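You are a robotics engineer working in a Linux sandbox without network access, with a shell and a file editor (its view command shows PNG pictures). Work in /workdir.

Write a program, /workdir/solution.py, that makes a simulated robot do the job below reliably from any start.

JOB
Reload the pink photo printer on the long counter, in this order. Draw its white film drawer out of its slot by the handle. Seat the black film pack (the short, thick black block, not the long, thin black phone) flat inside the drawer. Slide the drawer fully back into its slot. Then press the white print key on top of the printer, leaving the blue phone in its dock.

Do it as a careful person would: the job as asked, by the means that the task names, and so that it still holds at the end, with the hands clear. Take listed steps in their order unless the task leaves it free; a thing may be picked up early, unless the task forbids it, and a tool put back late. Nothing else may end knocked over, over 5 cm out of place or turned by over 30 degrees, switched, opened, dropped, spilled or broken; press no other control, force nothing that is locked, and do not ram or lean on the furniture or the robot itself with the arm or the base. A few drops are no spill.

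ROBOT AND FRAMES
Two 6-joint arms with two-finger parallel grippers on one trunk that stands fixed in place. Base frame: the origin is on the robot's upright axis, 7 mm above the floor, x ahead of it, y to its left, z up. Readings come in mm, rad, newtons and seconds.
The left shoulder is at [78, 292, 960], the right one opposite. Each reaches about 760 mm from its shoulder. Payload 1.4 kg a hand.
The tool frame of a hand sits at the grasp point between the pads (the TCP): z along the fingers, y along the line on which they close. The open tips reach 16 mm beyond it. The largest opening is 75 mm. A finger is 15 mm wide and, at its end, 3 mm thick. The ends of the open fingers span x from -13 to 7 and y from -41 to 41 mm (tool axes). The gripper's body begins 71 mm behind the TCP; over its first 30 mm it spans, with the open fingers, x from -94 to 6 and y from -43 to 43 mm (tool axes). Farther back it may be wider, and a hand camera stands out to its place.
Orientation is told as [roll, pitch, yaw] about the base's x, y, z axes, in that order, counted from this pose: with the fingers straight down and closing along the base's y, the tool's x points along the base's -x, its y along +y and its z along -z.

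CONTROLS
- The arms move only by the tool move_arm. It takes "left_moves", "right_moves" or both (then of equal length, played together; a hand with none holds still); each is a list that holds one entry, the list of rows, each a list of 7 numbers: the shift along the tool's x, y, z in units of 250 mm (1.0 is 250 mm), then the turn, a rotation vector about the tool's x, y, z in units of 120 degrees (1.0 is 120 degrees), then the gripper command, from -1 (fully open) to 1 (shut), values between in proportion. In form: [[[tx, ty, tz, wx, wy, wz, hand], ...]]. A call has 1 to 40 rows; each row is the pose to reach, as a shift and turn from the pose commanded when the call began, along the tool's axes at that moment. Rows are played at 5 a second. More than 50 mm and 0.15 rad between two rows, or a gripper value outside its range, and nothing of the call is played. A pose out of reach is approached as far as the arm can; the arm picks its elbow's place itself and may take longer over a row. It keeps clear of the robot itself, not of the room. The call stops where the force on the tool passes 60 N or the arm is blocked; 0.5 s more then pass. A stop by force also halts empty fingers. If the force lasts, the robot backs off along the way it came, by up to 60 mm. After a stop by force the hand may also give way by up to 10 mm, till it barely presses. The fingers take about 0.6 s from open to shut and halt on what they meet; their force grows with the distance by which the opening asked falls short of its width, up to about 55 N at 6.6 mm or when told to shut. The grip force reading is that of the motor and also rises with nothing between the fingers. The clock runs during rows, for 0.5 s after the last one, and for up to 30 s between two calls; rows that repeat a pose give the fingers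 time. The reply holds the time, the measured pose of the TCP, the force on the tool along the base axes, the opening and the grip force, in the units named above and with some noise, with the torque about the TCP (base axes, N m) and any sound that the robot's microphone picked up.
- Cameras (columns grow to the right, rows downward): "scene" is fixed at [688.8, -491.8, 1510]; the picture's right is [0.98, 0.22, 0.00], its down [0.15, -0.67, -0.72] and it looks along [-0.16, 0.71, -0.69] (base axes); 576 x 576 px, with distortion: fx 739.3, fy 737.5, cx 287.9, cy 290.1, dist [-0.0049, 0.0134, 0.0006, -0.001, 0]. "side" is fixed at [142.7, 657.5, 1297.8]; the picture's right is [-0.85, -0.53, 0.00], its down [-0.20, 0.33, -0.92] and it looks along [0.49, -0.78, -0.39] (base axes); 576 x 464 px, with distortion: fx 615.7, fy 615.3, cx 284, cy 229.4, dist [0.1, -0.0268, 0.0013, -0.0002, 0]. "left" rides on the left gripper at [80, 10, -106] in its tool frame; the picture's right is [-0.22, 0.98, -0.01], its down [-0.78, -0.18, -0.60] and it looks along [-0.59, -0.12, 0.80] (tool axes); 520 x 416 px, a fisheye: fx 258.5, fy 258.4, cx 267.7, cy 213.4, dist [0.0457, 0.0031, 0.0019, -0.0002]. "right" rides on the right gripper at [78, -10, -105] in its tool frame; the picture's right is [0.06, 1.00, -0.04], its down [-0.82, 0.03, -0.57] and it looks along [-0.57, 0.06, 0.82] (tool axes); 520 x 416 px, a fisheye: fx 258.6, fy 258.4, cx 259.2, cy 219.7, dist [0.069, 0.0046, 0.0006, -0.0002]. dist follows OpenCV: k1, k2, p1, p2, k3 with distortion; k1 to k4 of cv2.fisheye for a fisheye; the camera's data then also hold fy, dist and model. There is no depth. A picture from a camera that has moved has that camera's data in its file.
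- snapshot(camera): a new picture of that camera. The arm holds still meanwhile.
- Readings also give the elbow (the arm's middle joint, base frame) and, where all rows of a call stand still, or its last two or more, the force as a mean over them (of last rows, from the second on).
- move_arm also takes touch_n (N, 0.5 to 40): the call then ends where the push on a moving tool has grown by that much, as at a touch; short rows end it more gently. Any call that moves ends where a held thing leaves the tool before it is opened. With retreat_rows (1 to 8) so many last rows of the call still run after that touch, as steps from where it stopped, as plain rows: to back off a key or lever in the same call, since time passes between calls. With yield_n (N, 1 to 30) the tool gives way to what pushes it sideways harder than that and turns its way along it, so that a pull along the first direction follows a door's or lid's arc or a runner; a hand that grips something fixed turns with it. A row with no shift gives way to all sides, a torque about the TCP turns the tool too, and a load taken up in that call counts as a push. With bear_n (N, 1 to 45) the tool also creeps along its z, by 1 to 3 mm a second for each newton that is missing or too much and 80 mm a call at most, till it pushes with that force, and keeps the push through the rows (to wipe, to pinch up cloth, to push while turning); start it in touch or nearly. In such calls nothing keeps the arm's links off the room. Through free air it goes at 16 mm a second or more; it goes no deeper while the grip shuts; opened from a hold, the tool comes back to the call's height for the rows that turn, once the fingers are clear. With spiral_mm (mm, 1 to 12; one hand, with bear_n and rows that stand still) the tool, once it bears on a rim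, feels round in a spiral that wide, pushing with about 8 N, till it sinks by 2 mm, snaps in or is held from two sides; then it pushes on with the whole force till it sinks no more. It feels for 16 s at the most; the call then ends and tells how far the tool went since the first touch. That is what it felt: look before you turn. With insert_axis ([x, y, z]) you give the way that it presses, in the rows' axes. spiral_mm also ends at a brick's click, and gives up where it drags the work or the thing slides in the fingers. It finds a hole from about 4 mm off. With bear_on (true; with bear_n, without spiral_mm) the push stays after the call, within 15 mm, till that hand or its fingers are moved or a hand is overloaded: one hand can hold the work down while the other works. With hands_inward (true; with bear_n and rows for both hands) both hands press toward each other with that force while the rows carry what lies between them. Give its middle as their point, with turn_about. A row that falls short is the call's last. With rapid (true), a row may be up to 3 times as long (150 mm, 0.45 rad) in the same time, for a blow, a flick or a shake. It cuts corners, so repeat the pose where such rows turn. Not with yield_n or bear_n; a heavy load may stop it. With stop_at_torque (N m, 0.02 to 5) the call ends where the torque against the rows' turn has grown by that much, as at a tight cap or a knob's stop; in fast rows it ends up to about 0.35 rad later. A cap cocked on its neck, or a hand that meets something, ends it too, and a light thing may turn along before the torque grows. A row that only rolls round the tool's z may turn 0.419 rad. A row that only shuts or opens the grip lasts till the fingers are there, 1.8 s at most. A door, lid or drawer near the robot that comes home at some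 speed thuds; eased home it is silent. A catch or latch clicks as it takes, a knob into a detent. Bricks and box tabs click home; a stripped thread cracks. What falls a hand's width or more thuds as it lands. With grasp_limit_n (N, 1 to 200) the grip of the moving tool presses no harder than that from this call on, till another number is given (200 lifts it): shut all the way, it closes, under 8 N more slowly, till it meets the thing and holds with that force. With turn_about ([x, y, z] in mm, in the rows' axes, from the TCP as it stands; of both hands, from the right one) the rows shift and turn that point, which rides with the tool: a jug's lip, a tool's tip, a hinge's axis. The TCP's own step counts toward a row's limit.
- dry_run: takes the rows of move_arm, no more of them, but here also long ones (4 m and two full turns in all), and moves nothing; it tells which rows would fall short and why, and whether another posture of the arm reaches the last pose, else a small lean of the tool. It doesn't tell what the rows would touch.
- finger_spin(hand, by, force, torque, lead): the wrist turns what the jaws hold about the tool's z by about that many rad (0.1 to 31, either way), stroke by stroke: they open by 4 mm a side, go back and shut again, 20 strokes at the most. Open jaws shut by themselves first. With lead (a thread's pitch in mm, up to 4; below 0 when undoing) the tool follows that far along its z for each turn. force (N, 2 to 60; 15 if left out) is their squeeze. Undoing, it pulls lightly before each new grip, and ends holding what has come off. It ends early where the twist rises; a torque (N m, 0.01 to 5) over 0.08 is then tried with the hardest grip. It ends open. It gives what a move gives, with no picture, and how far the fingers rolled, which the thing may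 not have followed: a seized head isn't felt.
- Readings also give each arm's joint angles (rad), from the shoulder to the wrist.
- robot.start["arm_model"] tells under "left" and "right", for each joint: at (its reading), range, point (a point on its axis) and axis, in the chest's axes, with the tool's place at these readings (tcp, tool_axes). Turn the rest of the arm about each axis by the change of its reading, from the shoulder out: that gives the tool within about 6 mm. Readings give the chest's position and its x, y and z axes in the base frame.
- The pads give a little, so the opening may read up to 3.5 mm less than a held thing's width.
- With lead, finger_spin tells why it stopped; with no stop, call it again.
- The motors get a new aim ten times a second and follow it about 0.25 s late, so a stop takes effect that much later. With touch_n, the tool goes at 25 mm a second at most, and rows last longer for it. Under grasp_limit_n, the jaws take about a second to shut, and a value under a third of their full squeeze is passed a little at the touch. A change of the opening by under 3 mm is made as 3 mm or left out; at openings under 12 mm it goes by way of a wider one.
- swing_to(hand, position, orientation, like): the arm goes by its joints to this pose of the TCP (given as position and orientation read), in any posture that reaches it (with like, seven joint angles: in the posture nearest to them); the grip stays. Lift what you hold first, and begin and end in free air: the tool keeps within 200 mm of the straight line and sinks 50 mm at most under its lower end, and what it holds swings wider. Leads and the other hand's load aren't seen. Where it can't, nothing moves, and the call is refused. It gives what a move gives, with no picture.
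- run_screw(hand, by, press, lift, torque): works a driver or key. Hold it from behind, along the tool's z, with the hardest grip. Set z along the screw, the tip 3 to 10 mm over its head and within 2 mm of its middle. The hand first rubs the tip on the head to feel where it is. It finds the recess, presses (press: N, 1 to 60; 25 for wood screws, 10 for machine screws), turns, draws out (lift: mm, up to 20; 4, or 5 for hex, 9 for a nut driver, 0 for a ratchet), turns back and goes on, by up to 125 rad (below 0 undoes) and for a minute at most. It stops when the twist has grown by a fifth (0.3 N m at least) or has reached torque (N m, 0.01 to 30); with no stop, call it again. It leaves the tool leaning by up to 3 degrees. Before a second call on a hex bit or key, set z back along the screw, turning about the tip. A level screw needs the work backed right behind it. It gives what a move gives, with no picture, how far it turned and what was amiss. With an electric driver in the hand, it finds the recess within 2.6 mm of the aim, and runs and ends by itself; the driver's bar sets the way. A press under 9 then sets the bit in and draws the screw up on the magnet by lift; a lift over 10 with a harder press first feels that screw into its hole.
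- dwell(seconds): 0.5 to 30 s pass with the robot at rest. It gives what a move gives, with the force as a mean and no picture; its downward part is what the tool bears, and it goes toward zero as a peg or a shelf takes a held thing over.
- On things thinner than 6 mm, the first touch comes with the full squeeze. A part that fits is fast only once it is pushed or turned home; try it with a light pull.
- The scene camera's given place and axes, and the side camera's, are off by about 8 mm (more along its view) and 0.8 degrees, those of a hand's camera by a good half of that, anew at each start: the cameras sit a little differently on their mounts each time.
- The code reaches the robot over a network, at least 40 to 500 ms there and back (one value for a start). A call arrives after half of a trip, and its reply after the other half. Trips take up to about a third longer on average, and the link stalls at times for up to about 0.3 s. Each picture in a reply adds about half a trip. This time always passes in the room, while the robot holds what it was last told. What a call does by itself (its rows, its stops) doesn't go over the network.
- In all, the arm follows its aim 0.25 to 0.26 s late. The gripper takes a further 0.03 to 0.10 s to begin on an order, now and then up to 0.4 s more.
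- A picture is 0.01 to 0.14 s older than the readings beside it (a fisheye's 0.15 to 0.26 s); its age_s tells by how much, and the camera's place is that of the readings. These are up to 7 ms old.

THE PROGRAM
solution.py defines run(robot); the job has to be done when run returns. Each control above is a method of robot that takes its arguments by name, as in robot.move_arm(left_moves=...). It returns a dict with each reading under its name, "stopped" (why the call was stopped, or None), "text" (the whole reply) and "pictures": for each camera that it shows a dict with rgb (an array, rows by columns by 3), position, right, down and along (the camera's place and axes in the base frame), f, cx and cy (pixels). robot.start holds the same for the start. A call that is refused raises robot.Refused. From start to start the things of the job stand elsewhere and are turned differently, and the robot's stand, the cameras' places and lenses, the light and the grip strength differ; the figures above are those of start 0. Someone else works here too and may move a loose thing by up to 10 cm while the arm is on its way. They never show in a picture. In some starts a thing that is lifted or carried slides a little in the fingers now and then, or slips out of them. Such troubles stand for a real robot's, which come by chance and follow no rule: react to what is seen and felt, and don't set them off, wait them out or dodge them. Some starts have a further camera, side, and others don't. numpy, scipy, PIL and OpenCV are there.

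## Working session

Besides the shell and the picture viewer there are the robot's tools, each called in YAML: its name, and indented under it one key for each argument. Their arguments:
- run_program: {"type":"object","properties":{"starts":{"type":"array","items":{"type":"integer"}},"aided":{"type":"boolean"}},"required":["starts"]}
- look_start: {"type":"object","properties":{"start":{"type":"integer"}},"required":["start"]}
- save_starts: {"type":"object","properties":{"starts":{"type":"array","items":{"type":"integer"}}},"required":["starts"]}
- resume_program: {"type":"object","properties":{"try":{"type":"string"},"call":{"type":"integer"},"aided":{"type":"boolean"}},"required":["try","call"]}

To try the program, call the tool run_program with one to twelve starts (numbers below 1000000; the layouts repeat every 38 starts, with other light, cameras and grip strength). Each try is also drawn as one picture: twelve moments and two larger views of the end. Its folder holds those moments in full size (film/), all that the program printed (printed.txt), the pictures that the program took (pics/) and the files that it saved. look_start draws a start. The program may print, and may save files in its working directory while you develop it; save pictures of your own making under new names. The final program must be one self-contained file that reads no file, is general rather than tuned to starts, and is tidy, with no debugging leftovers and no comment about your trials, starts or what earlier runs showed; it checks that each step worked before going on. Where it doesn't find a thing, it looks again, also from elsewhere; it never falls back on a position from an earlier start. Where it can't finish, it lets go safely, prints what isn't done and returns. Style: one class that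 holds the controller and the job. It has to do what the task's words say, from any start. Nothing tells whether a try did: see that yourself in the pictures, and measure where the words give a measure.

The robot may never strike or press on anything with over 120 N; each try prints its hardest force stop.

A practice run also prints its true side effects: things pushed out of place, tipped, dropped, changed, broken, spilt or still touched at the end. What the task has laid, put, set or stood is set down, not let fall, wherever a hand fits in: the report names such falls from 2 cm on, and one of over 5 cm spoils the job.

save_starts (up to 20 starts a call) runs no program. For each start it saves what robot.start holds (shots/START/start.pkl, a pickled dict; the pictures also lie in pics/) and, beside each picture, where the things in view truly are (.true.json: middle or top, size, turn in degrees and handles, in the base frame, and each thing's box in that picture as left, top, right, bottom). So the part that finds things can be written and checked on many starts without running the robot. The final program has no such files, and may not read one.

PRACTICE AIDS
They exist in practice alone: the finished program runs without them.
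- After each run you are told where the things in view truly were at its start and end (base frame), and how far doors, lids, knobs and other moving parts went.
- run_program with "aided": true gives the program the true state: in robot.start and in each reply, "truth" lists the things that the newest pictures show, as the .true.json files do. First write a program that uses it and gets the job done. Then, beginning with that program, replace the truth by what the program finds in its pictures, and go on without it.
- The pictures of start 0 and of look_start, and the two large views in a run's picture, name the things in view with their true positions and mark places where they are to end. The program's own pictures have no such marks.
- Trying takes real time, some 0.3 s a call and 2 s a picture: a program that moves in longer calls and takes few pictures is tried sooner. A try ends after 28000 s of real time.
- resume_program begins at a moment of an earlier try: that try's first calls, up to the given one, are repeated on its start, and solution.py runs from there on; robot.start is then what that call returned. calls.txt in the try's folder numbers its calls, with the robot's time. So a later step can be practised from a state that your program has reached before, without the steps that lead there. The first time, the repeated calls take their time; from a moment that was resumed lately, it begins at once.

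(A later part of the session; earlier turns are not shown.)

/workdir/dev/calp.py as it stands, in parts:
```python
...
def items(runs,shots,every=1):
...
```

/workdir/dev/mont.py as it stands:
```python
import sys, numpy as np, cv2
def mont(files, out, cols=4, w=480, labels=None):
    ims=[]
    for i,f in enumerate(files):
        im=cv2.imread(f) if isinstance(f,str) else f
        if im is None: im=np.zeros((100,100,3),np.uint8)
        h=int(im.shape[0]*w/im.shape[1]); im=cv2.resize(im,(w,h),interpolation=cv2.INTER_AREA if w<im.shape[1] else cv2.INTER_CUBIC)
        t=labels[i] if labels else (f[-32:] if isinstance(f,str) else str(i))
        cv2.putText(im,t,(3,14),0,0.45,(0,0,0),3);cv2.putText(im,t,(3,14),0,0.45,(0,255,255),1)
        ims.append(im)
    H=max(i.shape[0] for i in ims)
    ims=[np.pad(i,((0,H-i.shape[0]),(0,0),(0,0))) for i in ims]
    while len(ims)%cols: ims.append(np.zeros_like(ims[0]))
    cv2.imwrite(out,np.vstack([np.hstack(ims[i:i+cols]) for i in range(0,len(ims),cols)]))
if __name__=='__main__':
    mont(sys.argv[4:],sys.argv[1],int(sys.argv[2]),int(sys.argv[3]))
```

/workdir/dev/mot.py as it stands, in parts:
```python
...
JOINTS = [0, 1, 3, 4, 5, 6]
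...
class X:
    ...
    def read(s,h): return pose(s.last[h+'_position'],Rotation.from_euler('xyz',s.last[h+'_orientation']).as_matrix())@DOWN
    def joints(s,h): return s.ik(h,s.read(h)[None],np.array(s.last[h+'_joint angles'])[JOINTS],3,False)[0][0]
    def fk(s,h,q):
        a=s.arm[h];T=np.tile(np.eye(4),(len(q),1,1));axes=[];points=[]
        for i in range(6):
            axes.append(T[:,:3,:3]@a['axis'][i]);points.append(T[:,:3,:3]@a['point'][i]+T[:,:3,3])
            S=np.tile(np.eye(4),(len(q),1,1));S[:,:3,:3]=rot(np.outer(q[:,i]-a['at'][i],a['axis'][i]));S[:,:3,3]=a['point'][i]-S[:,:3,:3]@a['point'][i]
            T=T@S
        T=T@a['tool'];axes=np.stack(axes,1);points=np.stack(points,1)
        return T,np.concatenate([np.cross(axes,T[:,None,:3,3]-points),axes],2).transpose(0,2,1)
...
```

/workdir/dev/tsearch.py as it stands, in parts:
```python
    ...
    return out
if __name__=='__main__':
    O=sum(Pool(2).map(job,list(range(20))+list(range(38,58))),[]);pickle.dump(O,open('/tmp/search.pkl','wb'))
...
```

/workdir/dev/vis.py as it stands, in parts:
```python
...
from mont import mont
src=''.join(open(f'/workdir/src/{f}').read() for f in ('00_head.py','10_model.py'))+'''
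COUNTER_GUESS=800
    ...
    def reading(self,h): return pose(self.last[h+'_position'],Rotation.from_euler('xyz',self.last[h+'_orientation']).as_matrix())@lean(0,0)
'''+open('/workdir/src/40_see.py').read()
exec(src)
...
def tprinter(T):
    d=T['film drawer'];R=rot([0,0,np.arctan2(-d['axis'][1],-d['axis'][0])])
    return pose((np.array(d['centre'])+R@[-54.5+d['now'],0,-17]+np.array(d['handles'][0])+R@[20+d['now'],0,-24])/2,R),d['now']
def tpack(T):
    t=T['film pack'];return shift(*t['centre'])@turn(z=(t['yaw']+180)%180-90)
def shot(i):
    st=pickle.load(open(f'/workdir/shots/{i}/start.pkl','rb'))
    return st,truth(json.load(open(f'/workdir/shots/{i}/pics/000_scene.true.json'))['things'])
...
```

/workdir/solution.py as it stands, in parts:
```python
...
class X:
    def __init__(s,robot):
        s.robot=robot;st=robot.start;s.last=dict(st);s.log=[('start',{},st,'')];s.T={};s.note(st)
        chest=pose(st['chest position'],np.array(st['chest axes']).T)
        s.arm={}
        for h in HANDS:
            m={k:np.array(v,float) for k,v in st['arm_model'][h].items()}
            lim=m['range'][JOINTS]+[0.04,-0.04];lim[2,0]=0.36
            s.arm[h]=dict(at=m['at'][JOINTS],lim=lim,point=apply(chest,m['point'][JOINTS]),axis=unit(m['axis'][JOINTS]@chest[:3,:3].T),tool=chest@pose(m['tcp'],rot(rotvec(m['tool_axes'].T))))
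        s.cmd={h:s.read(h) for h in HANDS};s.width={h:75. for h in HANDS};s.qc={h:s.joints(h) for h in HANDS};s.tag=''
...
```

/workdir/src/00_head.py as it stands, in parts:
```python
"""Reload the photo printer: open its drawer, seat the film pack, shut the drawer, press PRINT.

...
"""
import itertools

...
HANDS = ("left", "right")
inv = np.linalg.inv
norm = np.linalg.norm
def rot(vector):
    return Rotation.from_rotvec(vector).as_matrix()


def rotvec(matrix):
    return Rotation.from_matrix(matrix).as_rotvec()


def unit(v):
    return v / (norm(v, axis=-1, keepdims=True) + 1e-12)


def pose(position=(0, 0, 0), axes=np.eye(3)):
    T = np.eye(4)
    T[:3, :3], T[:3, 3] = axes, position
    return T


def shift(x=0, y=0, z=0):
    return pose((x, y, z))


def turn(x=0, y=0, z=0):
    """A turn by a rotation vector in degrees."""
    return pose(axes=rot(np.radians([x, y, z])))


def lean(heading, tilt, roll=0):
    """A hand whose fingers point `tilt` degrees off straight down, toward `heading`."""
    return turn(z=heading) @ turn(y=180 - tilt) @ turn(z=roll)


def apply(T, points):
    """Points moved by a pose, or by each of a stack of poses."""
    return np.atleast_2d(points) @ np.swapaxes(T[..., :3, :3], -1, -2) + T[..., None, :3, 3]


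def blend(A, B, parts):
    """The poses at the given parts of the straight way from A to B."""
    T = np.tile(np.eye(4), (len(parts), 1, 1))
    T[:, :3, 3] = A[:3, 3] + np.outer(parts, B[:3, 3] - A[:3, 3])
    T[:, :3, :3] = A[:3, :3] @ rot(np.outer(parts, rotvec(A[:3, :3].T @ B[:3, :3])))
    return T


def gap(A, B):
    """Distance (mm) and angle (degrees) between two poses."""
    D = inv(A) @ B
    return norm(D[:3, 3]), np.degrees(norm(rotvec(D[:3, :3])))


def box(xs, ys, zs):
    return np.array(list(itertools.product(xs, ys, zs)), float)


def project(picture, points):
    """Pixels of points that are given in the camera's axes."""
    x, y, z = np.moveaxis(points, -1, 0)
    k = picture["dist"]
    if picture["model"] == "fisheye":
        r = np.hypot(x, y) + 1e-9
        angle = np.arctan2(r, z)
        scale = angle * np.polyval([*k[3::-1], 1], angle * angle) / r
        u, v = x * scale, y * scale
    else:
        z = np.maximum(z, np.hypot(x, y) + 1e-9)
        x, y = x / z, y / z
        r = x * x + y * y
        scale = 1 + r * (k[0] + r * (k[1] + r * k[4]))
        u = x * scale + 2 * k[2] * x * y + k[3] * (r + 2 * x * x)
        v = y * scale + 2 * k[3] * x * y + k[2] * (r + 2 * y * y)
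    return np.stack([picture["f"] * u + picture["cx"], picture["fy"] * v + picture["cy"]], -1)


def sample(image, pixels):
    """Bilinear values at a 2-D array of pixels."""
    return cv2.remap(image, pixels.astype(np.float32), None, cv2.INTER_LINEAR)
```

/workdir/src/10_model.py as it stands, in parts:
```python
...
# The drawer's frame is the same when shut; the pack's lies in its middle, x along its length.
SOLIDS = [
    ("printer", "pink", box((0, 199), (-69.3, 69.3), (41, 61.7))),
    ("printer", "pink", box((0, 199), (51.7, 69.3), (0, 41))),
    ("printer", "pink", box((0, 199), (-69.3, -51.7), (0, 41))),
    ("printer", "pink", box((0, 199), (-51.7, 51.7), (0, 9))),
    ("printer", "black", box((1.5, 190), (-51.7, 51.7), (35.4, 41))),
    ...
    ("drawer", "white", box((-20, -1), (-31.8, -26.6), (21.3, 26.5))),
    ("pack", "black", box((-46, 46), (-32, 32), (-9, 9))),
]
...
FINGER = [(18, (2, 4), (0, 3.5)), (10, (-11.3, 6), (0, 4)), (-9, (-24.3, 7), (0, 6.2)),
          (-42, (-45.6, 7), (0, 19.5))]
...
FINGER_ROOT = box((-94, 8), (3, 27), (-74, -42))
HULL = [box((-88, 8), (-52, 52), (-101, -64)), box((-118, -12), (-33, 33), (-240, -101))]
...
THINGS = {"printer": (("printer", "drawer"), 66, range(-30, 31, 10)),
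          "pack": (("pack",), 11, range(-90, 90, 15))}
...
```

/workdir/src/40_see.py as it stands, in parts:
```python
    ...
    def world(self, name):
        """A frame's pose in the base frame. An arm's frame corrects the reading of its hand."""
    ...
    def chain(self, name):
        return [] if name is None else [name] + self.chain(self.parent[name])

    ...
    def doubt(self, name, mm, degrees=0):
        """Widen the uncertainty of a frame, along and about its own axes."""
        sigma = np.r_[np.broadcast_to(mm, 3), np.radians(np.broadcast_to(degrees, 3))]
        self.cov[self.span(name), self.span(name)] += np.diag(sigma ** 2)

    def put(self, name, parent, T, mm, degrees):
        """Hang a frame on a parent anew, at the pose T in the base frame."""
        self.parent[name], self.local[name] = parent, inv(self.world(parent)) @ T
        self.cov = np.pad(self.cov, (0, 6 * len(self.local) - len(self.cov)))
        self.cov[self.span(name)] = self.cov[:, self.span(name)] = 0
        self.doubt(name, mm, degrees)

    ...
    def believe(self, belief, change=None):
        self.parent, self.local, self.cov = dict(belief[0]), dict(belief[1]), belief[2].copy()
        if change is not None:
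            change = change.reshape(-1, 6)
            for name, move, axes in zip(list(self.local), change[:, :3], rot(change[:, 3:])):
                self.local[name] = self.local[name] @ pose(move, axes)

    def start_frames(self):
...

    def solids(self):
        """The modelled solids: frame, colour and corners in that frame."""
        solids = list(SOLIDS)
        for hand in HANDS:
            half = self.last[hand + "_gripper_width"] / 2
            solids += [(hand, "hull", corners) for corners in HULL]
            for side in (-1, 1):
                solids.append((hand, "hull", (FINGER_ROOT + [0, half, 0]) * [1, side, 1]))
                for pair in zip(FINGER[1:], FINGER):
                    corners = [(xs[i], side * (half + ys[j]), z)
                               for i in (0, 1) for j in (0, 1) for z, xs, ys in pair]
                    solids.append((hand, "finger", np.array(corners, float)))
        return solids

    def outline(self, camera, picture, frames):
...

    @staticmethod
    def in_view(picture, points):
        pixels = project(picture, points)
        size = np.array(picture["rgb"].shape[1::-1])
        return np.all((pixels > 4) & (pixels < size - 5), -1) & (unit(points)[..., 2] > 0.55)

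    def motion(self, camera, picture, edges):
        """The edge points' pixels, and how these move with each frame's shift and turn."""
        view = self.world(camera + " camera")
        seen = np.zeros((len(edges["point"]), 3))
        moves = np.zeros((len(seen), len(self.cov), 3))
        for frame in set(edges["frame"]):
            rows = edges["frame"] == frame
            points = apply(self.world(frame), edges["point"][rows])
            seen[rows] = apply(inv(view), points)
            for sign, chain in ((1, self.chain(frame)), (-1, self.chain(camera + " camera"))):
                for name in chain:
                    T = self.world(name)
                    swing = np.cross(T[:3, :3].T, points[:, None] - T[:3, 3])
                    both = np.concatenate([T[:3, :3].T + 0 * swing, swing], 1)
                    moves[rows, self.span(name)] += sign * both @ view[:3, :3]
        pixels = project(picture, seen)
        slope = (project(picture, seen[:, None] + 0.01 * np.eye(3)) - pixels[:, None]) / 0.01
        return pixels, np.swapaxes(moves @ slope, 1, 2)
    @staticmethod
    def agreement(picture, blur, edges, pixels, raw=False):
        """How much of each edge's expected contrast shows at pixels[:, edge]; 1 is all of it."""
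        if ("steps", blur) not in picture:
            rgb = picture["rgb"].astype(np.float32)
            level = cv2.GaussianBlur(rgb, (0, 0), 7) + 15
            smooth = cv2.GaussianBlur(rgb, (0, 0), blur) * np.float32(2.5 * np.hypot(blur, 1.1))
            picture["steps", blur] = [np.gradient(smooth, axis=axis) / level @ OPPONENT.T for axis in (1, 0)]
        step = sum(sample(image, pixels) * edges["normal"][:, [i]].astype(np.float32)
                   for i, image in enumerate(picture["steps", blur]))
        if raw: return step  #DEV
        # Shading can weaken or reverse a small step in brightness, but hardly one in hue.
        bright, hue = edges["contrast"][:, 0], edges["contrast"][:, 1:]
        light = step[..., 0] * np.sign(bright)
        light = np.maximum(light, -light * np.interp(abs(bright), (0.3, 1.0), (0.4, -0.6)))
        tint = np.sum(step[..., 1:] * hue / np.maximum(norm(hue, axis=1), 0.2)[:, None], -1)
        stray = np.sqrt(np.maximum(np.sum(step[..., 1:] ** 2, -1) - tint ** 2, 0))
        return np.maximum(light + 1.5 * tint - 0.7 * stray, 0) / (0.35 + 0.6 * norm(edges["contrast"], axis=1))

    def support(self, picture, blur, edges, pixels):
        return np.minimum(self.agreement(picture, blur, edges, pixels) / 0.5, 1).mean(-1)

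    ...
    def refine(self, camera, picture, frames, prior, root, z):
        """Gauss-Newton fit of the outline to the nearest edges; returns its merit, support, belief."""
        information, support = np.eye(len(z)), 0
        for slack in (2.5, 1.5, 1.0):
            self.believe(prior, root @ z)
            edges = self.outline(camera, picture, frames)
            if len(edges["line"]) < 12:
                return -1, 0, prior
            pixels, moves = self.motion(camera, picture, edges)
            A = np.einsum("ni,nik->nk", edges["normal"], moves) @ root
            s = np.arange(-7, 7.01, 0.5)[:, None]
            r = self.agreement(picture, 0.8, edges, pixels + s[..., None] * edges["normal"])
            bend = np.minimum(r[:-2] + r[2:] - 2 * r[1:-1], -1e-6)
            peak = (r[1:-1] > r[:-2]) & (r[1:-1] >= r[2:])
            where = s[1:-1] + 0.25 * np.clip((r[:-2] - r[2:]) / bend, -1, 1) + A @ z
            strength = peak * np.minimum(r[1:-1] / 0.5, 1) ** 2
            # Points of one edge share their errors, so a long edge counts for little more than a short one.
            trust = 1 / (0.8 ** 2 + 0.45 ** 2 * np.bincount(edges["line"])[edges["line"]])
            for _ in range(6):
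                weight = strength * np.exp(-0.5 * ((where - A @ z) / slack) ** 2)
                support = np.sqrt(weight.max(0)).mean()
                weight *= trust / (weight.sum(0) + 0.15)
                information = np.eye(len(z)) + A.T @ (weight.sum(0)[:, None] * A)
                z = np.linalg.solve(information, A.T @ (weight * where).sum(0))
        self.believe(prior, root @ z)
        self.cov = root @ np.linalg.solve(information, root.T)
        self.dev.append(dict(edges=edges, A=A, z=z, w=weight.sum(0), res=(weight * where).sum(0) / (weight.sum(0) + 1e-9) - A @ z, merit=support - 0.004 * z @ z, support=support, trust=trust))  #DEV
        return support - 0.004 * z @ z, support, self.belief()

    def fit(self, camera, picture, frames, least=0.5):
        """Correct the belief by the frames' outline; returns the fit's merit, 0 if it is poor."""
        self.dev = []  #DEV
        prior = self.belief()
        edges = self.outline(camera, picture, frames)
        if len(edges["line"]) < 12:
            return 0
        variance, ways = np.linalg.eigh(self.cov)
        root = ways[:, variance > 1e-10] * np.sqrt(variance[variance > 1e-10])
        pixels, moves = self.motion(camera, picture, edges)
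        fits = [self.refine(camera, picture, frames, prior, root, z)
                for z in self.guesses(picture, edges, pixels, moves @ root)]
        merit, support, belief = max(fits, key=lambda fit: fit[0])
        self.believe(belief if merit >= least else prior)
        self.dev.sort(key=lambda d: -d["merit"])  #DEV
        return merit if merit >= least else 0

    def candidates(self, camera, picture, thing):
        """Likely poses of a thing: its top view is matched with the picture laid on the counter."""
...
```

View /workdir/view/a.png

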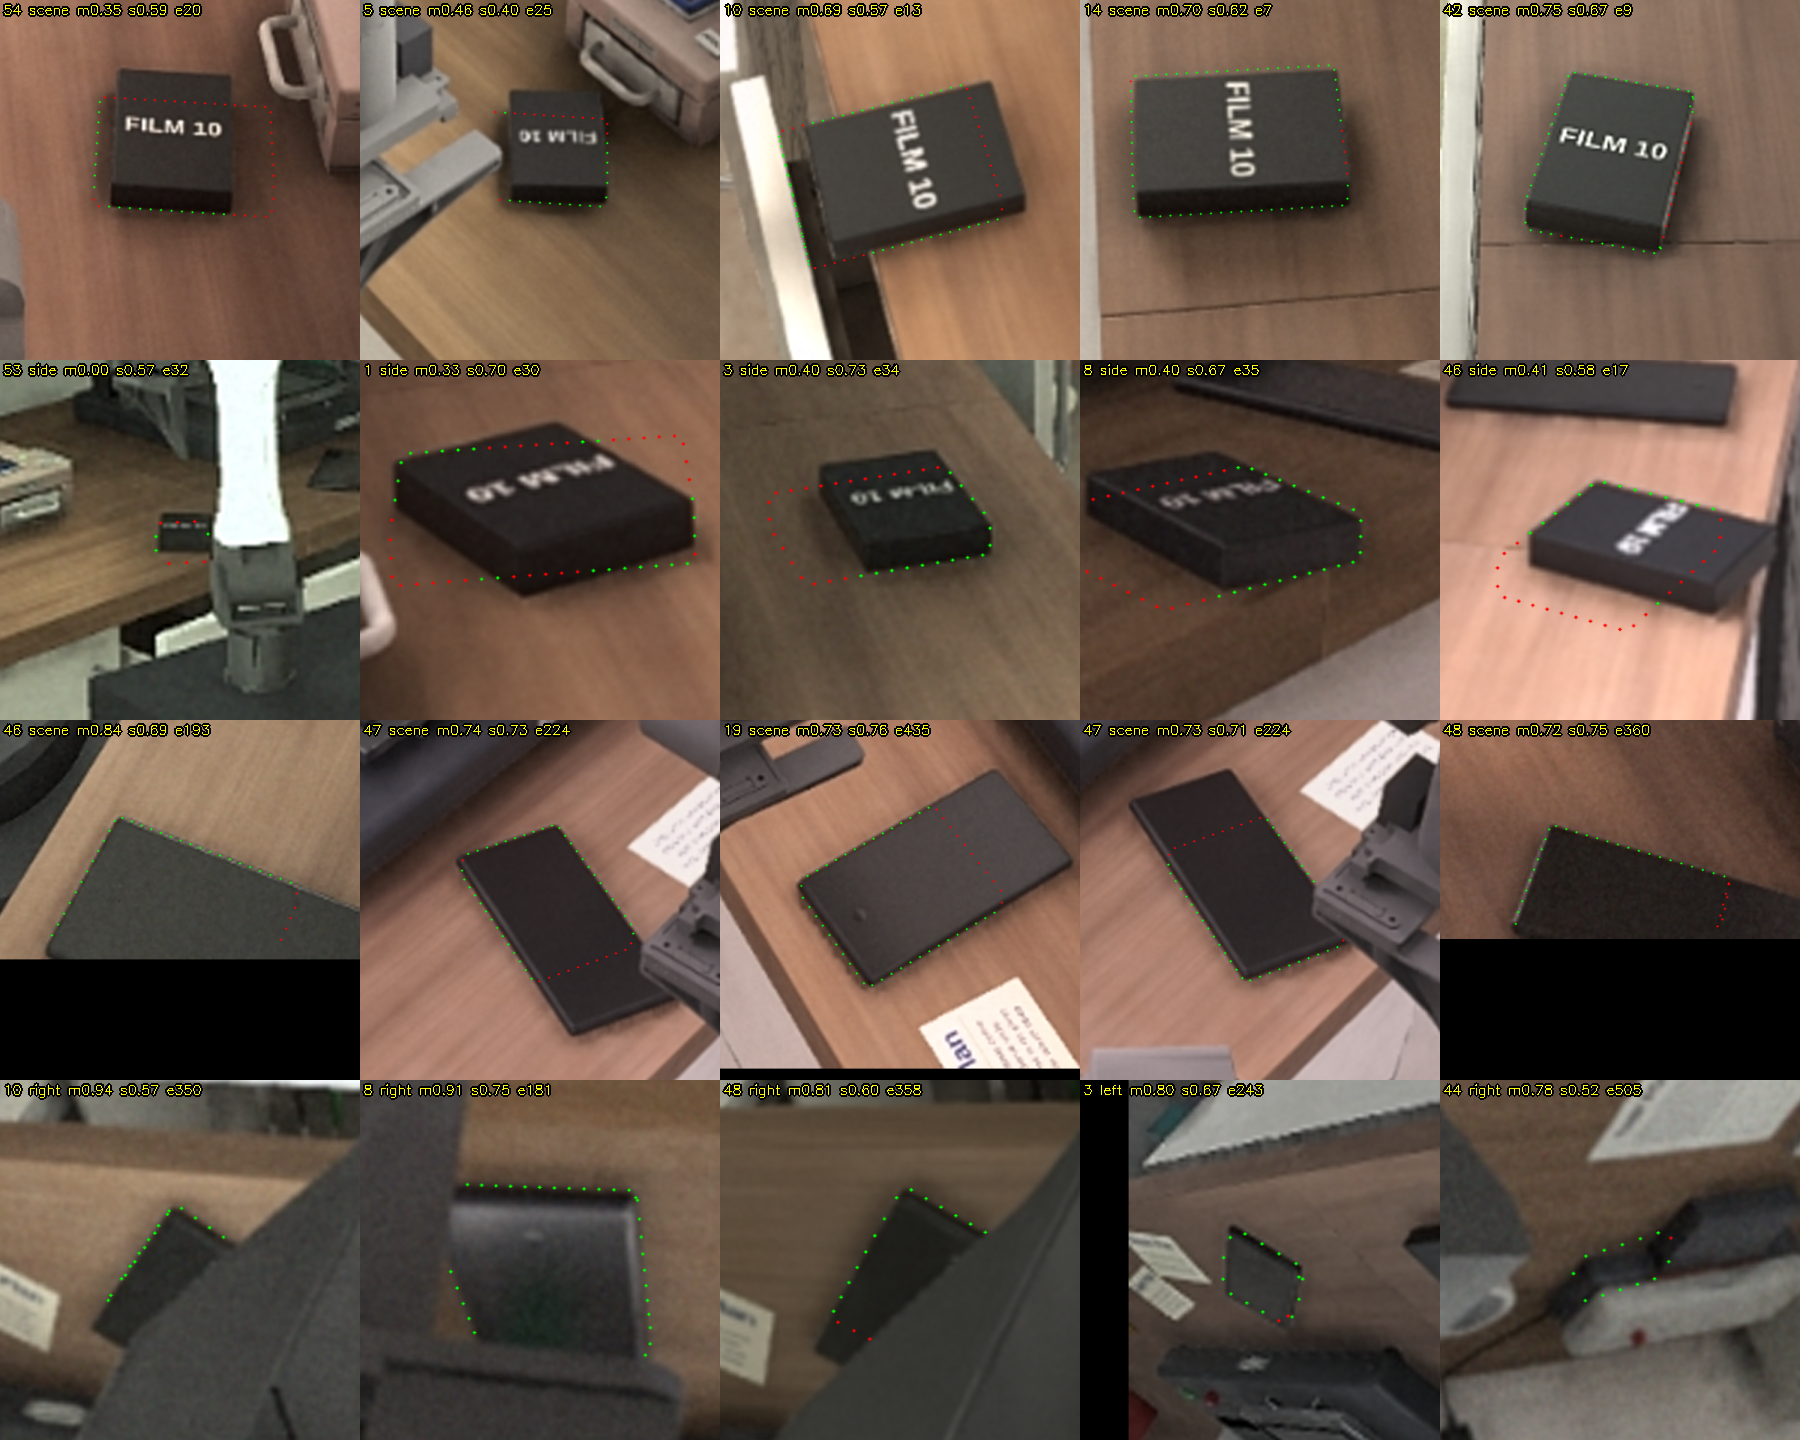

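```bash
cd /workdir && grep -v "^{" runs/005_start14/printed.txt | sed -e 's/  */ /g' -e 's/ F \[[^]]*\]//' -e 's/\[ /[/g' | cut -c1-150 | head -100; cd dev; python3 - <<'E'
from vis import *
st,T=shot(0)
np.set_printoptions(precision=2)
print(np.array(st['arm_model']['left']['range']).T);print(np.array(st['arm_model']['right']['range']).T)
np.set_printoptions(precision=0)
A={}
for i in range(20):
    st,T=shot(i);P,s=tprinter(T);S={}
    for f in glob.glob(f'/workdir/shots/{i}/pics/*.true.json'):
        for t in json.load(open(f))['things']: S[t['name']]=t
    for n,t in S.items():
        c=t.get('centre',t.get('top'));A.setdefault(n,[]).append(np.r_[apply(inv(P),c)[0],t.get('size',[0,0,0])][:5])
for n,a in A.items():
    a=np.array(a)
    if abs(a[:,1]).min()<700: print(n,len(a),a.min(0)[:3],a.max(0)[:3],a[0,3:])
E
```

```text
1 survey move l [440. 200. 1010.] err [1.4 -0.5 -0.7] [-0.2 -0.3 -0. ] lag [-3 14 -13 0 -3 -6] w 75.0 q4 1.1 sl 0.0
3 survey move r [440. -200. 1010.] err [1.9 -0.3 -1.5] [-0.1 -0.5 0.2] lag [-4 16 -20 6 -8 -3] w 75.0 q4 1.107 sl 0.0
6 survey swing r [441.9 -200.3 1008.5] err [-0.1 -0.1 0.3] [-0. -0.1 -0. ] lag [0 1 -1 1 -1 0] w 75.0 q4 1.108 sl 0.0
7 survey move r [380. -380. 1000.] err [-1.2 0.9 -1.2] [-0.1 0.2 0.1] lag [-7 -11 1 12 -7 -8] w 75.0 q4 1.48 sl 0.0
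handle tilt 51
8 handle move l [672. 76.6 886.2] err [1. -2. 1.7] [-0.1 0.1 0. ] lag [-4 8 10 -24 -6 -10] w 24.1 q4 1.173 sl 0.0
10 handle move l [700.7 67.8 832.9] err [0. 2.6 1.8] [0.1 0.3 0. ] lag [0 20 -10 -17 -2 -6] w 24.1 q4 0.972 sl 0.0
11 handle set l [700.7 67.8 832.9] err [1.9 0.7 0.1] [-0.1 -0.2 -0. ] lag [3 14 0 -18 1 -5] w 24.1 q4 0.962 sl 0.0
12 handle set l [700.7 67.8 832.9] err [2.1 -0.8 1.4] [-0.3 -0.5 -0.1] lag [4 11 6 -10 4 -4] w 24.1 q4 0.965 sl 0.0
13 handle set l [700.7 67.8 832.9] err [0.4 -0.4 -1.2] [-0.1 -0.4 -0. ] lag [3 9 -1 6 3 -2] w 24.1 q4 0.976 sl 0.0
15 handle move l [717.2 62.7 819.3] err [-1. -0. 1.3] [-0.1 0.2 -0.2] lag [0 23 -19 7 4 -3] w 24.1 q4 0.775 sl 0.0
16 handle set l [717.2 62.7 819.3] err [0.1 -0.5 -1. ] [-0.1 0.1 0.1] lag [-1 17 -11 2 4 -6] w 24.1 q4 0.756 sl 0.0
17 handle grip l [717.3 62.4 817.8] err [0. 0. 0.] [0. 0. 0.] lag [-1 17 -11 3 4 -8] w 6.0 q4 0.75 sl 0.1
19 pull move l [606.3 65.7 817.8] err [1.6 -1.2 -0.5] [-0.6 -0.5 0.2] lag [9 -17 19 33 -1 7] w 5.9 q4 1.611 sl 108.2
21 pull grip l [604.1 65.3 813.1] err [0. 0. 0.] [0. 0. 0.] lag [8 -17 18 9 1 7] w 21.9 q4 1.611 sl 108.2
22 pull move l [581.8 72.2 831.9] err [-0.1 -0.9 -0.2] [-0.3 0.1 -0.2] lag [5 -14 9 -6 11 6] w 21.9 q4 1.738 sl 108.4
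24 pull move l [581.7 71.3 901.7] err [-1. 0.9 0.2] [0.1 0.2 -0. ] lag [5 -10 -14 6 9 7] w 21.9 q4 1.674 sl 108.4
tilt 46 [[0.4 1.2 0.5 0.6 1.8 0.3]
 [0.8 1.1 0.9 0.6 2.1 0.6]]
25 pick move l [500.1 -96.3 879.1] err [-0.9 -0.6 -0.5] [-0. -0. 0.3] lag [1 11 -7 5 0 -1] w 74.6 q4 0.998 sl 108.4
27 pick move l [530. -97.8 837.1] err [0.5 2.1 1. ] [0.2 -0. 0.3] lag [-2 18 -14 -12 -9 -8] w 74.6 q4 0.887 sl 108.4
28 pick set l [530. -97.8 837.1] err [2.9 -2.6 1.8] [-0.7 -0.7 -0.2] lag [-1 18 -14 8 -5 -4] w 74.6 q4 0.885 sl 108.4
29 pick set l [530. -97.8 837.1] err [-0.7 0.3 -2.6] [0.2 0.2 -0.2] lag [-1 16 -20 12 -4 -1] w 74.6 q4 0.887 sl 108.4
30 pick set l [530. -97.8 837.1] err [1. 0.2 0.6] [0. 0.1 -0.1] lag [1 13 -11 6 -1 2] w 74.6 q4 0.873 sl 108.4
32 pick move l [530. -97.8 809.1] err [-2.3 -0.6 -0. ] [-0.1 -0.1 -0.2] lag [-1 24 -10 3 2 3] w 74.6 q4 0.949 sl 108.4
33 pick set l [530. -97.8 809.1] err [-0.9 1.5 -2. ] [0.1 0.1 -0. ] lag [-1 29 -27 13 3 4] w 74.6 q4 0.948 sl 108.4
34 pick set l [530. -97.8 809.1] err [0.3 -0.6 -1.1] [0. -0. -0.1] lag [-1 24 -22 13 2 5] w 74.6 q4 0.923 sl 108.4
37 pick grip l [530.5 -97.8 807.7] err [0. 0. 0.] [0. 0. 0.] lag [0 18 -10 0 3 3] w 63.6 q4 0.909 sl 108.4
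38 pick grip l [530.3 -98. 807.7] err [0. 0. 0.] [0. 0. 0.] lag [0 19 -12 2 2 3] w 63.6 q4 0.909 sl 108.4
39 held move l [530. -97.8 864.1] err [-1.8 1.7 -7.1] [0.6 0.5 0.1] lag [-1 -20 -21 11 0 0] w 63.6 q4 0.826 sl 108.4
41 held move l [670. 63. 862.1] err [-1.7 0.8 -3.7] [0.5 0.8 -0.2] lag [-4 1 9 -11 -3 -2] w 63.6 q4 0.518 sl 108.4
42 held set l [670. 63. 862.1] err [-0.6 0.7 -8.3] [0.2 0.7 -0.2] lag [-2 -17 18 -15 1 0] w 63.6 q4 0.532 sl 108.4
43 held set l [670. 63. 862.1] err [-1.2 0.7 -7.2] [0.1 0.7 -0. ] lag [-1 -28 19 -18 5 0] w 63.6 q4 0.538 sl 108.4
44 held set l [670. 63. 862.1] err [-1. 1.1 -2.6] [0.1 0.4 0.1] lag [0 -28 12 -18 6 -1] w 63.6 q4 0.546 sl 108.4
45 held set l [670. 63. 862.1] err [-0.2 -0.2 0.9] [-0.1 -0.2 -0.1] lag [0 -17 -9 -4 8 0] w 63.6 q4 0.56 sl 108.4
49 held move l [668.8 65.1 850. ] err [-2.9 1.6 -9.6] [0.3 0.8 0. ] lag [-1 -17 -14 2 4 -3] w 63.6 q4 0.674 sl 108.4
50 held set l [668.8 65.1 850. ] err [-0.8 0.4 0.5] [0.1 0.2 0.1] lag [-1 -16 -12 -5 2 -3] w 63.6 q4 0.648 sl 108.4
51 held move l [668.8 65.1 832. ] err [-2.4 0.4 -7.4] [0.3 0.8 0. ] lag [-2 0 13 -17 0 -5] w 63.6 q4 0.7 sl 108.4
52 held set l [668.8 65.1 832. ] err [-2. -0.2 -8.3] [0.3 0.7 -0.1] lag [-4 -14 16 -19 -1 -6] w 63.6 q4 0.702 sl 108.4
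53 held set l [668.8 65.1 832. ] err [-2.4 1. -8.7] [0.3 0.8 0.1] lag [-4 -24 9 -18 -2 -8] w 63.6 q4 0.712 sl 108.4
54 held set l [668.8 65.1 832. ] err [-1.8 0.5 -6. ] [0.2 0.6 0. ] lag [-5 -31 4 -17 -2 -9] w 63.6 q4 0.707 sl 108.4
55 held set l [668.8 65.1 832. ] err [0.9 -0.9 1.3] [-0.2 -0.2 -0.1] lag [-5 -32 10 -17 -1 -9] w 63.6 q4 0.7 sl 108.4
56 held set l [668.8 65.1 832. ] err [1.2 -0.4 1.8] [-0.2 -0.3 0.1] lag [-5 -31 12 -13 -1 -10] w 63.6 q4 0.702 sl 108.4
57 held set l [668.8 65.1 832. ] err [-0.2 0.4 1.4] [-0. 0.1 -0. ] lag [-4 -28 12 -17 1 -10] w 63.6 q4 0.698 sl 108.4
59 held move l [668.8 65.1 820. ] err [-0.8 0.9 -2.5] [0.3 0.4 0. ] lag [-2 6 19 -20 1 -7] w 63.6 q4 0.723 sl 108.4
62 placed grip l [668.1 64.1 818.4] err [0. 0. 0.] [0. 0. 0.] lag [-4 9 16 -14 4 -6] w 71.6 q4 0.717 sl 108.3
63 placed move l [668.1 64.1 853.4] err [0.7 1.2 -1.2] [0.2 -0.1 -0. ] lag [-3 -15 -12 14 3 -2] w 71.6 q4 0.625 sl 108.4
65 placed move l [618.8 65.3 892.2] err [-3.2 1.3 -9. ] [0.3 0.6 -0.2] lag [4 -14 -20 10 8 10] w 71.6 q4 1.101 sl 108.4
handle tilt 51
68 close move l [579.7 78.2 893.9] err [-1.1 -0.8 -1.7] [-0. 0.3 -0.1] lag [0 -16 10 -13 -3 -10] w 23.6 q4 1.731 sl 108.4
70 close move l [593.2 73.9 832.9] err [-0.3 0.6 -0.5] [-0.1 -0. -0. ] lag [-2 15 -15 -3 -2 -8] w 23.6 q4 1.71 sl 108.4
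72 close move l [609.8 68.6 819.3] err [0.7 0.9 -0.5] [-0. -0.1 0.1] lag [-2 12 -9 11 -4 -7] w 23.6 q4 1.609 sl 108.4
73 close grip l [609. 69.2 818. ] err [0. 0. 0.] [0. 0. 0.] lag [-2 14 -10 3 0 -8] w 6.1 q4 1.609 sl 108.2
74 close move l [709.3 65.2 818. ] err [0.6 0. -0.1] [-0.5 0.1 0.4] lag [-9 7 -7 -23 1 -23] w 6.1 q4 0.862 sl 7.8
7.8 [743.3 61.9 791. ]
76 close move l [715.3 64.9 818. ] err [-0. -0. 0.] [-0.6 0.1 0.5] lag [-11 10 -14 -18 3 -27] w 6.1 q4 0.798 sl 2.6
2.6 [743.6 61.1 791. ]
 !! ['heard: thud']
78 close move l [719.3 64.8 818. ] err [-1.2 0.3 0.4] [-0.4 0.4 0.5] lag [-12 14 -15 -28 4 -25] w 6.1 q4 0.742 sl -0.0
-0.0 [743.5 61.2 791. ]
80 close grip l [717.2 63.6 818.7] err [0. 0. 0.] [0. 0. 0.] lag [-14 18 -22 -23 4 -29] w 22.1 q4 0.749 sl 0.0
81 close move l [687.4 73.1 843.7] err [1.3 1.9 -5.8] [0.4 -0. -0.1] lag [4 -27 12 0 4 6] w 22.1 q4 1.091 sl 0.2
82 close move l [681.3 77.4 914.2] err [0.5 0.9 -2.1] [0.1 0.3 -0.1] lag [7 -19 -5 5 8 8] w 0.5 q4 1.045 sl 0.2
key tilt 70
84 key move l [734.6 18.8 897.1] err [1.3 0.4 4.9] [-0.2 -0.6 0.1] lag [5 17 -6 -6 2 -6] w 0.5 q4 0.876 sl 0.2
86 key move l [759.6 18.8 874.1] err [1.5 0.5 4.2] [0. -0.2 -0.1] lag [-2 9 14 -6 -3 -3] w 0.5 q4 0.475 sl 0.2
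87 key set l [759.6 18.8 874.1] err [0.2 0.8 -5.1] [0.3 0.2 -0.1] lag [-1 -2 20 -8 -1 1] w 0.5 q4 0.503 sl 0.2
88 key set l [759.6 18.8 874.1] err [-0.7 0.3 -6.4] [0.4 0.5 -0.1] lag [0 -11 22 -11 1 4] w 0.5 q4 0.504 sl 0.2
89 key set l [759.6 18.8 874.1] err [-1.4 1.2 -10.2] [0.4 0.6 -0.1] lag [1 -16 3 1 3 5] w 0.5 q4 0.525 sl 0.2
90 key set l [759.6 18.8 874.1] err [-1.1 1.6 -6.9] [0.2 0.7 0.2] lag [2 -19 -8 1 0 2] w 0.5 q4 0.518 sl 0.2
91 key set l [759.6 18.8 874.1] err [-0. -0.8 4.4] [-0.4 -0.5 0.1] lag [0 -9 -19 13 -2 -1] w 0.5 q4 0.517 sl 0.2
92 key set l [759.6 18.8 874.1] err [-0.3 0.5 2.5] [-0.2 -0.1 -0. ] lag [1 5 -40 22 0 -3] w 0.5 q4 0.522 sl 0.2
94 key move l [759.6 18.8 862.1] err [1.2 -0.8 6.8] [-0.3 -0.6 -0. ] lag [1 17 -1 -8 1 -4] w 0.5 q4 0.485 sl 0.2
 !! ['heard: click']
95 key move l [759.6 18.8 862.1] err [-0. -0.8 -0.8] [-0.1 -0.2 -0.1] lag [0 22 15 21 0 0] w 0.4 q4 0.494 sl 0.2
1.0
97 key move l [759.6 18.8 862.1] err [-0.1 -0.3 -1.7] [0.1 0.2 -0.1] lag [0 18 34 48 -1 10] w 0.3 q4 0.49 sl 0.2
1.2
99 key move l [759.6 18.8 862.1] err [-0.3 -0.5 -2.1] [-0.5 0.3 0.1] lag [-1 18 34 61 -4 13] w 0.3 q4 0.49 sl 0.2
1.7
101 key move l [759.6 18.8 862.1] err [-0.7 0.8 -2.7] [0.5 1.7 -0. ] lag [0 19 91 38 -9 8] w 0.3 q4 0.438 sl 0.2
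3.0
103 key move l [759.6 18.8 862.1] err [-1.1 0.1 -4.2] [0.6 1.9 -0. ] lag [1 17 108 49 -12 18] w 0.1 q4 0.435 sl 0.2
3.0
106 key move l [759.6 18.8 862.1] err [-0.6 -1.7 -2.8] [-0. -0. 0.1] lag [-2 2 40 56 -15 9] w 0.2 q4 0.483 sl 0.2
107 key move l [759.6 18.8 862.1] err [1.2 -1. 4.6] [-0. 0.2 -0.2] lag [-3 -27 59 -29 -2 3] w 0.5 q4 0.45 sl 0.2
108 key move l [749.6 18.8 892.1] err [1.6 0.8 -3.2] [-0. 0.2 0.2] lag [5 -32 37 -22 4 1] w 0.5 q4 0.665 sl 0.2
110 end move l [440. 200. 1010.] err [-2.1 -1.2 -2.1] [0.2 0.3 0. ] lag [-9 -11 -3 12 -8 2] w 0.5 q4 1.11 sl 0.2
[[-2.58 -1.54  0.    0.03 -1.54  0.03 -2.06]
 [ 3.02  2.06  0.    3.05  1.54  3.11  2.06]]
[[-2.58 -1.54  0.    0.03 -1.54  0.03 -2.06]
 [ 3.02  2.06  0.    3.05  1.54  3.11  2.06]]
film drawer 20 [54. -1. 12.] [58.  0. 18.] [0. 0.]
film pack 20 [-224. -240.    8.] [-53.  31.   9.] [64. 92.]
photo printer print key 20 [ 30. -47.  63.] [ 32. -46.  64.] [0. 0.]
mobile phone 9 [-146. -435.    4.] [-134. -413.    5.] [ 72. 148.]
card pouch 6 [-164. -734.    0.] [-133. -670.    1.] [100.  69.]
second counter top drawer 3 [ -92. -242. -192.] [ -11. -240. -191.] [0. 0.]
filament printer switch 4 [  -1. -656.   50.] [   1. -655.   51.] [0. 0.]
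printer bed 3 [  92. -485.   60.] [  94. -484.   60.] [0. 0.]
trip form 5 [-139.  418.    0.] [-136.  419.    1.] [0. 0.]
ballpoint pen 1 [-173. -188. -238.] [-173. -188. -238.] [139.   9.]
```

```bash
cd /workdir/dev && df -h /workdir | tail -1 && python3 - <<'E'
exec(open('mot.py').read())
for f in ('005_start14','006_start1'):
    L=pickle.load(open(f'../runs/{f}/log.pkl','rb'))
    class R: start=L[0][2]
    x=X(R);o=[]
    for n,k,r,t in L:
        if n=='move_arm':
            h='left' if 'left_moves' in k else 'right';x.last.update(r);q=np.array(r[h+'_joint angles'])[JOINTS]
            o.append(np.r_[x.fk(h,q[None])[0][0][:3,3]-x.read(h)[:3,3],1000*(x.joints(h)-q)])
    o=np.array(o);print(o.mean(0),o.std(0),abs(o).max(0))
print(L[3][2]['text'])
print({k:(v if k!='rgb' else 0) for k,v in L[0][2]['pictures']['left'].items() if not isinstance(k,tuple)})
E
```

```text
/dev/vda        252G  1.8G   80G   3% /
[ 0.  -0.2  0.  -0.3 -0.7  1.3 -0.6  0.1  0.1] [0.2 0.4 0.4 0.6 1.3 2.4 1.9 1.  0.8] [0.5 1.  1.1 1.5 4.3 8.  6.4 2.7 1.8]
[-0.1 -0.1  0.1 -0.1  0.5 -0.6  0.4  0.  -0.4] [0.2 0.3 0.4 0.6 1.1 1.9 1.6 1.  0.9] [0.5 1.2 0.7 1.9 3.3 5.5 3.8 2.1 2.2]
time_s: 3.3
left_position: [469.5, 200.1, 1009.5]
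left_orientation: [0.002, -0.347, -0.433]
left_ft_force: [0.7, 0.0, 0.3]
left_ft_torque: [0.02, -0.01, 0.01]
left_gripper_width: 74.9
left_finger_force: 0.0
left_joint angles: [0.232, 0.452, 0.0, 1.147, 1.201, 1.504, -0.188]
left_elbow: [191.0, 269.1, 1198.0]
right_position: [397.5, -299.7, 884.4]
right_orientation: [-0.006, -0.002, 0.008]
right_ft_force: [-0.6, 0.5, -0.5]
right_ft_torque: [0.01, 0.0, 0.02]
right_gripper_width: 74.9
right_finger_force: 0.1
right_joint angles: [0.005, 0.468, 0.0, 1.628, 1.044, 1.576, -0.003]
right_elbow: [199.2, -299.2, 1196.1]
chest position: [-0.1, -0.1, 960.1]
chest axes: [[1.0, 0.0, 0.0], [0.0, 1.0, 0.0], [0.0, 0.0, 1.0]]
{'position': array([ 193.5,  184.6, 1138.2]), 'right': array([0.1, 1. , 0. ]), 'down': array([ 0.7, -0.1,  0.7]), 'along': array([ 0.7, -0.1, -0.8]), 'f': 263.5, 'cx': 257.4, 'cy': 208.8, 'fy': 263.4, 'dist': array([ 0.,  0.,  0., -0.]), 'model': 'fisheye', 'age_s': 0.16, 'rgb': 0}
```

```bash
cd /workdir && python3 - <<'E'
s=open('src/10_model.py').read()
s+='''
OPEN, AJAR = 75, 24
DRAWER_TRAVEL = 110
HANDLE, KEY = shift(-20.5, 0, 24), shift(30.5, -46.3, 66)
SEAT_HEIGHT, RIM_HEIGHT = 22, 35.4
# In the printer's frame: bare counter for laying the pack down, and the places of other gear.
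SPARE_PLACES = [shift(-175, side * y) for y in (130, 170) for side in (-1, 1)]
KEEP_OUT = [box((-120, 400), (-900, -290), (0, 450)), box((-60, 400), (380, 900), (0, 300))]
HAND_CAMERA = box((-13, 13), (-13, 13), (-26, 1))

SIDE = {"left": 1, "right": -1}
PARK = {hand: shift(340, 410 * side, 1010) @ lean(20 * side, 5) for hand, side in SIDE.items()}
VIEWS = {hand: [shift(x, y * side, z) @ lean(heading * side, 35)
                for x, y, z, heading in ((490, 170, 1010, -12), (540, 30, 1000, -20), (450, 230, 1020, 5))]
         for hand, side in SIDE.items()}
JOINTS = [0, 1, 3, 4, 5, 6]
ELBOW, LEAST_BEND = 2, 0.36
# How far each joint trails its aim by friction (rad), and its stiffness (N mm / rad).
FRICTION = np.array([0.004, 0.014, 0.010, 0.009, 0.005, 0.007])
STIFFNESS = np.array([80, 80, 80, 10, 10, 10]) * 1000.0
PACK_WEIGHT = 0.6


class Reloader:
    """The controller and the job."""

    def __init__(self, robot):
        self.robot, self.last = robot, dict(robot.start)
        self.random = np.random.default_rng(0)
        self.arms = {hand: self.arm_model(hand) for hand in HANDS}
        self.commanded = {hand: self.reading(hand) for hand in HANDS}
        self.aim = {hand: self.joints(hand) for hand in HANDS}
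        self.load = {hand: np.zeros(6) for hand in HANDS}
        self.opening = dict.fromkeys(HANDS, OPEN)
        self.heard = ""
        self.start_frames()

'''
open('src/10_model.py','w').write(s)
s=open('src/00_head.py').read()
s=s.replace('''def gap(A, B):''','''def ease(A, B, pace):
    """Parts of the way from A to B, one a row, that start and end softly at `pace` mm a row."""
    distance, angle = gap(A, B)
    parts = np.linspace(0, 1, int(max(distance / pace, angle / 4.5, 1)) + 2)[1:]
    return parts * parts * (3 - 2 * parts)


def gap(A, B):''')
s=s.replace('''def project(''','''def fill(corners, count):
    """A lattice of points through a solid that is given by its eight corners."""
    steps = np.linspace(0, 1, count)
    return np.prod(1 - abs(box(steps, steps, steps)[:, None] - box((0, 1), (0, 1), (0, 1))), -1) @ corners


def project(''')
open('src/00_head.py','w').write(s)
s=open('src/40_see.py').read()
s=s.replace('''    def solids(self):
        """The modelled solids: frame, colour and corners in that frame."""
        solids = list(SOLIDS)
        for hand in HANDS:
            half = self.last[hand + "_gripper_width"] / 2
            solids += [(hand, "hull", corners) for corners in HULL]
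            for side in (-1, 1):
                solids.append((hand, "hull", (FINGER_ROOT + [0, half, 0]) * [1, side, 1]))
                for pair in zip(FINGER[1:], FINGER):
                    corners = [(xs[i], side * (half + ys[j]), z)
                               for i in (0, 1) for j in (0, 1) for z, xs, ys in pair]
                    solids.append((hand, "finger", np.array(corners, float)))
        return solids
''','''    @staticmethod
    def hand_solids(hand, opening):
        solids = [(hand, "hull", corners) for corners in HULL]
        for side in (-1, 1):
            solids.append((hand, "hull", (FINGER_ROOT + [0, opening / 2, 0]) * [1, side, 1]))
            for pair in zip(FINGER[1:], FINGER):
                corners = [(xs[i], side * (opening / 2 + ys[j]), z)
                           for i in (0, 1) for j in (0, 1) for z, xs, ys in pair]
                solids.append((hand, "finger", np.array(corners, float)))
        return solids

    def solids(self):
        """The modelled solids: frame, colour and corners in that frame."""
        return SOLIDS + [solid for hand in HANDS for solid in self.hand_solids(hand, self.width(hand))]

    def drawn_out(self):
        return -self.local["drawer"][0, 3]

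    def expect_drawer(self, drawn_out, mm):
        self.put("drawer", "printer", self.world("printer") @ shift(-drawn_out), (mm, 0, 0), 0)

    # ---------------------------------------------------------------- seeing
''')
s=s.replace('''                support = np.sqrt(weight.max(0)).mean()
''','''                support = np.sqrt(weight.max(0))
''')
s=s.replace('''        information, support = np.eye(len(z)), 0
''','')
s=s.replace('''returns its merit, support, belief."""''','''returns its merit and belief."""''')
s=s.replace('return -1, 0, prior','return 0, prior')
s=s.replace('''        self.dev.append(dict(edges=edges''','''        parts = [support[edges["frame"] == frame] for frame in frames]
        weakest = min([support.mean()] + [part.mean() for part in parts if len(part) >= 25])
        merit = (support.mean() + weakest) / 2 - 0.004 * z @ z
        self.dev.append(dict(edges=edges''')
s=s.replace('merit=support - 0.004 * z @ z, support=support','merit=merit, support=support')
s=s.replace('return support - 0.004 * z @ z, support, self.belief()','return merit, self.belief()')
s=s.replace('merit, support, belief = max(fits','merit, belief = max(fits')
s+='''    def shows_label(self, camera, picture):
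        """Whether the light lettering lies across the middle of what is taken for the pack."""
        to_camera = inv(self.world(camera + " camera")) @ self.world("pack")
        seen = apply(to_camera, box((-2, 2, -24, -16, 16, 24), np.linspace(-26, 26, 27), [9])).reshape(6, -1, 3)
        light = np.log(sample(picture["rgb"], project(picture, seen)).mean((1, 2)) + 15)
        return bool(self.in_view(picture, seen).all() and light[:2].mean() - light[2:].max() > 0.15)

    def search(self, camera, picture, thing):
        """Look for a thing all over the counter; returns whether it was found."""
        prior, frames, fits = self.belief(), THINGS[thing][0], []
        self.scores = []  #DEV
        for T in self.candidates(camera, picture, thing):
            for twist in (0, 45, 90, 135) if thing == "pack" else (0,):
                self.believe(prior)
                self.put(thing, "counter", T @ turn(z=twist), (10, 10, 0), (0, 0, 11))
                merit = self.fit(camera, picture, frames)
                if thing == "pack":
                    # Three sides of the pack also fit the end of the black phone.
                    merit -= 0 if self.shows_label(camera, picture) else 0.28
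                fits.append((merit, self.belief()))
        merit, belief = max(fits, key=lambda fit: fit[0], default=(0, prior))
        self.note("search", camera, thing, sorted(round(f[0], 2) for f in fits)[::-1][:5])  #DEV
        self.believe(belief if merit > 0.58 else prior)
        if merit > 0.58:
            self.doubt(thing, (3, 3, 0), (0, 0, 1))
        return merit > 0.58

    def snapshot(self, camera):
        return self.robot.snapshot(camera=camera)["pictures"][camera]

    def sees_printer(self, camera, picture):
        self.doubt("printer", (1, 1, 0), (0, 0, 0.3))
        if self.fit(camera, picture, ("printer", "drawer"), 0.58):
            return True
        prior = self.belief()
        self.doubt("drawer", (45, 0, 0))
        if self.fit(camera, picture, ("printer", "drawer"), 0.58):
            return True
        self.believe(prior)
        return False

    def sees_pack(self, camera, picture):
        """Follow the pack from where it was last seen: lying, or in a hand."""
        if self.parent["pack"] in HANDS:
            self.doubt("pack", (2, 0.3, 2), (0.5, 3, 0.5))
            return bool(self.fit(camera, picture, ("pack",), 0.45))
        self.doubt("pack", (6, 6, 0), (0, 0, 4))
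        return bool(self.fit(camera, picture, ("pack",), 0.62))

    def look(self, camera):
        """Update the belief from a new picture; returns the things that were where expected."""
        picture = self.snapshot(camera)
        seen = [thing for thing, sees in (("printer", self.sees_printer), ("pack", self.sees_pack))
                if sees(camera, picture)]
        return seen

'''
open('src/40_see.py','w').write(s)
E
cat > src/50_move.py <<'E'
    # ---------------------------------------------------------------- the arms

    def reading(self, hand):
        axes = Rotation.from_euler("xyz", self.last[hand + "_orientation"]).as_matrix()
        return pose(self.last[hand + "_position"], axes) @ lean(0, 0)

    def joints(self, hand):
        return np.array(self.last[hand + "_joint angles"], float)[JOINTS]

    def width(self, hand):
        return self.last[hand + "_gripper_width"]

    def arm_model(self, hand):
        chest = pose(self.last["chest position"], rot(rotvec(np.transpose(self.last["chest axes"]))))
        model = {key: np.array(value, float) for key, value in self.last["arm_model"][hand].items()}
        low, high = (model["range"][JOINTS] + [0.05, -0.05]).T
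        low[ELBOW] = LEAST_BEND
        return {"at": model["at"][JOINTS], "low": low, "high": high,
                "point": apply(chest, model["point"][JOINTS]),
                "axis": unit(model["axis"][JOINTS] @ chest[:3, :3].T),
                "tool": chest @ pose(model["tcp"], rot(rotvec(model["tool_axes"].T)))}

    def forward(self, hand, angles):
        """The tool's poses as they would be read, and the Jacobians, for rows of joint angles."""
        arm, axes, points = self.arms[hand], [], []
        T = np.tile(np.eye(4), (len(angles), 1, 1))
        step = T.copy()
        for angle, axis, point in zip((angles - arm["at"]).T, arm["axis"], arm["point"]):
            axes.append(T[:, :3, :3] @ axis)
            points.append(apply(T, point)[:, 0])
            step[:, :3, :3] = rot(np.outer(angle, axis))
            step[:, :3, 3] = point - step[:, :3, :3] @ point
            T = T @ step
        T, axes, points = T @ arm["tool"], np.stack(axes, 1), np.stack(points, 1)
        return T, np.swapaxes(np.concatenate([np.cross(axes, T[:, None, :3, 3] - points), axes], 2), 1, 2)

    def corrected(self, hand, poses, sign=1):
        """True poses for read ones; with sign -1, the readings at which true poses are reached."""
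        error, poses = self.local[hand + " arm"], np.array(poses)
        poses[..., :3, 3] += sign * error[:3, 3]
        poses[..., :3, :3] = (error[:3, :3] if sign > 0 else error[:3, :3].T) @ poses[..., :3, :3]
        return poses

    def solve(self, hand, goals):
        """Joint angles for true poses of the hand, and by how many mm each falls short."""
        arm, goals = self.arms[hand], self.corrected(hand, goals, -1)
        angles = np.tile([0, 0.9, 1.2, 0.6, 1.57, 0], (len(goals), 1))
        lever = np.repeat([1, 150], 3)
        for _ in range(30):
            T, J = self.forward(hand, angles)
            error = np.c_[goals[:, :3, 3] - T[:, :3, 3],
                          rotvec(goals[:, :3, :3] @ np.swapaxes(T[:, :3, :3], 1, 2))] * lever
            miss = norm(error, axis=1)
            if miss.max() < 0.01:
                break
            Jt = np.swapaxes(J, 1, 2) * lever
            damped = Jt @ np.swapaxes(Jt, 1, 2) + np.eye(6) * (1 + 100 * miss)[:, None, None]
            step = np.linalg.solve(damped, Jt @ error[..., None])[..., 0]
            angles = np.clip(angles + np.clip(step, -0.5, 0.5), arm["low"], arm["high"])
        return angles, miss

    def strain(self, hand, goals):
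        """The cost of poses: under 1 at ease, a few near full stretch, over 10 out of reach."""
        arm, (angles, miss) = self.arms[hand], self.solve(hand, goals)
        spare = np.minimum(angles - arm["low"], arm["high"] - angles)
        return 5 * miss + 4 * np.sum(np.maximum(1 - spare / 0.45, 0) ** 2, 1)

    def hand_points(self, hand, opening):
        """Points all over a hand, its camera and what it holds, in tool axes."""
        points = [fill(solid[2], 3) for solid in self.hand_solids(hand, opening)]
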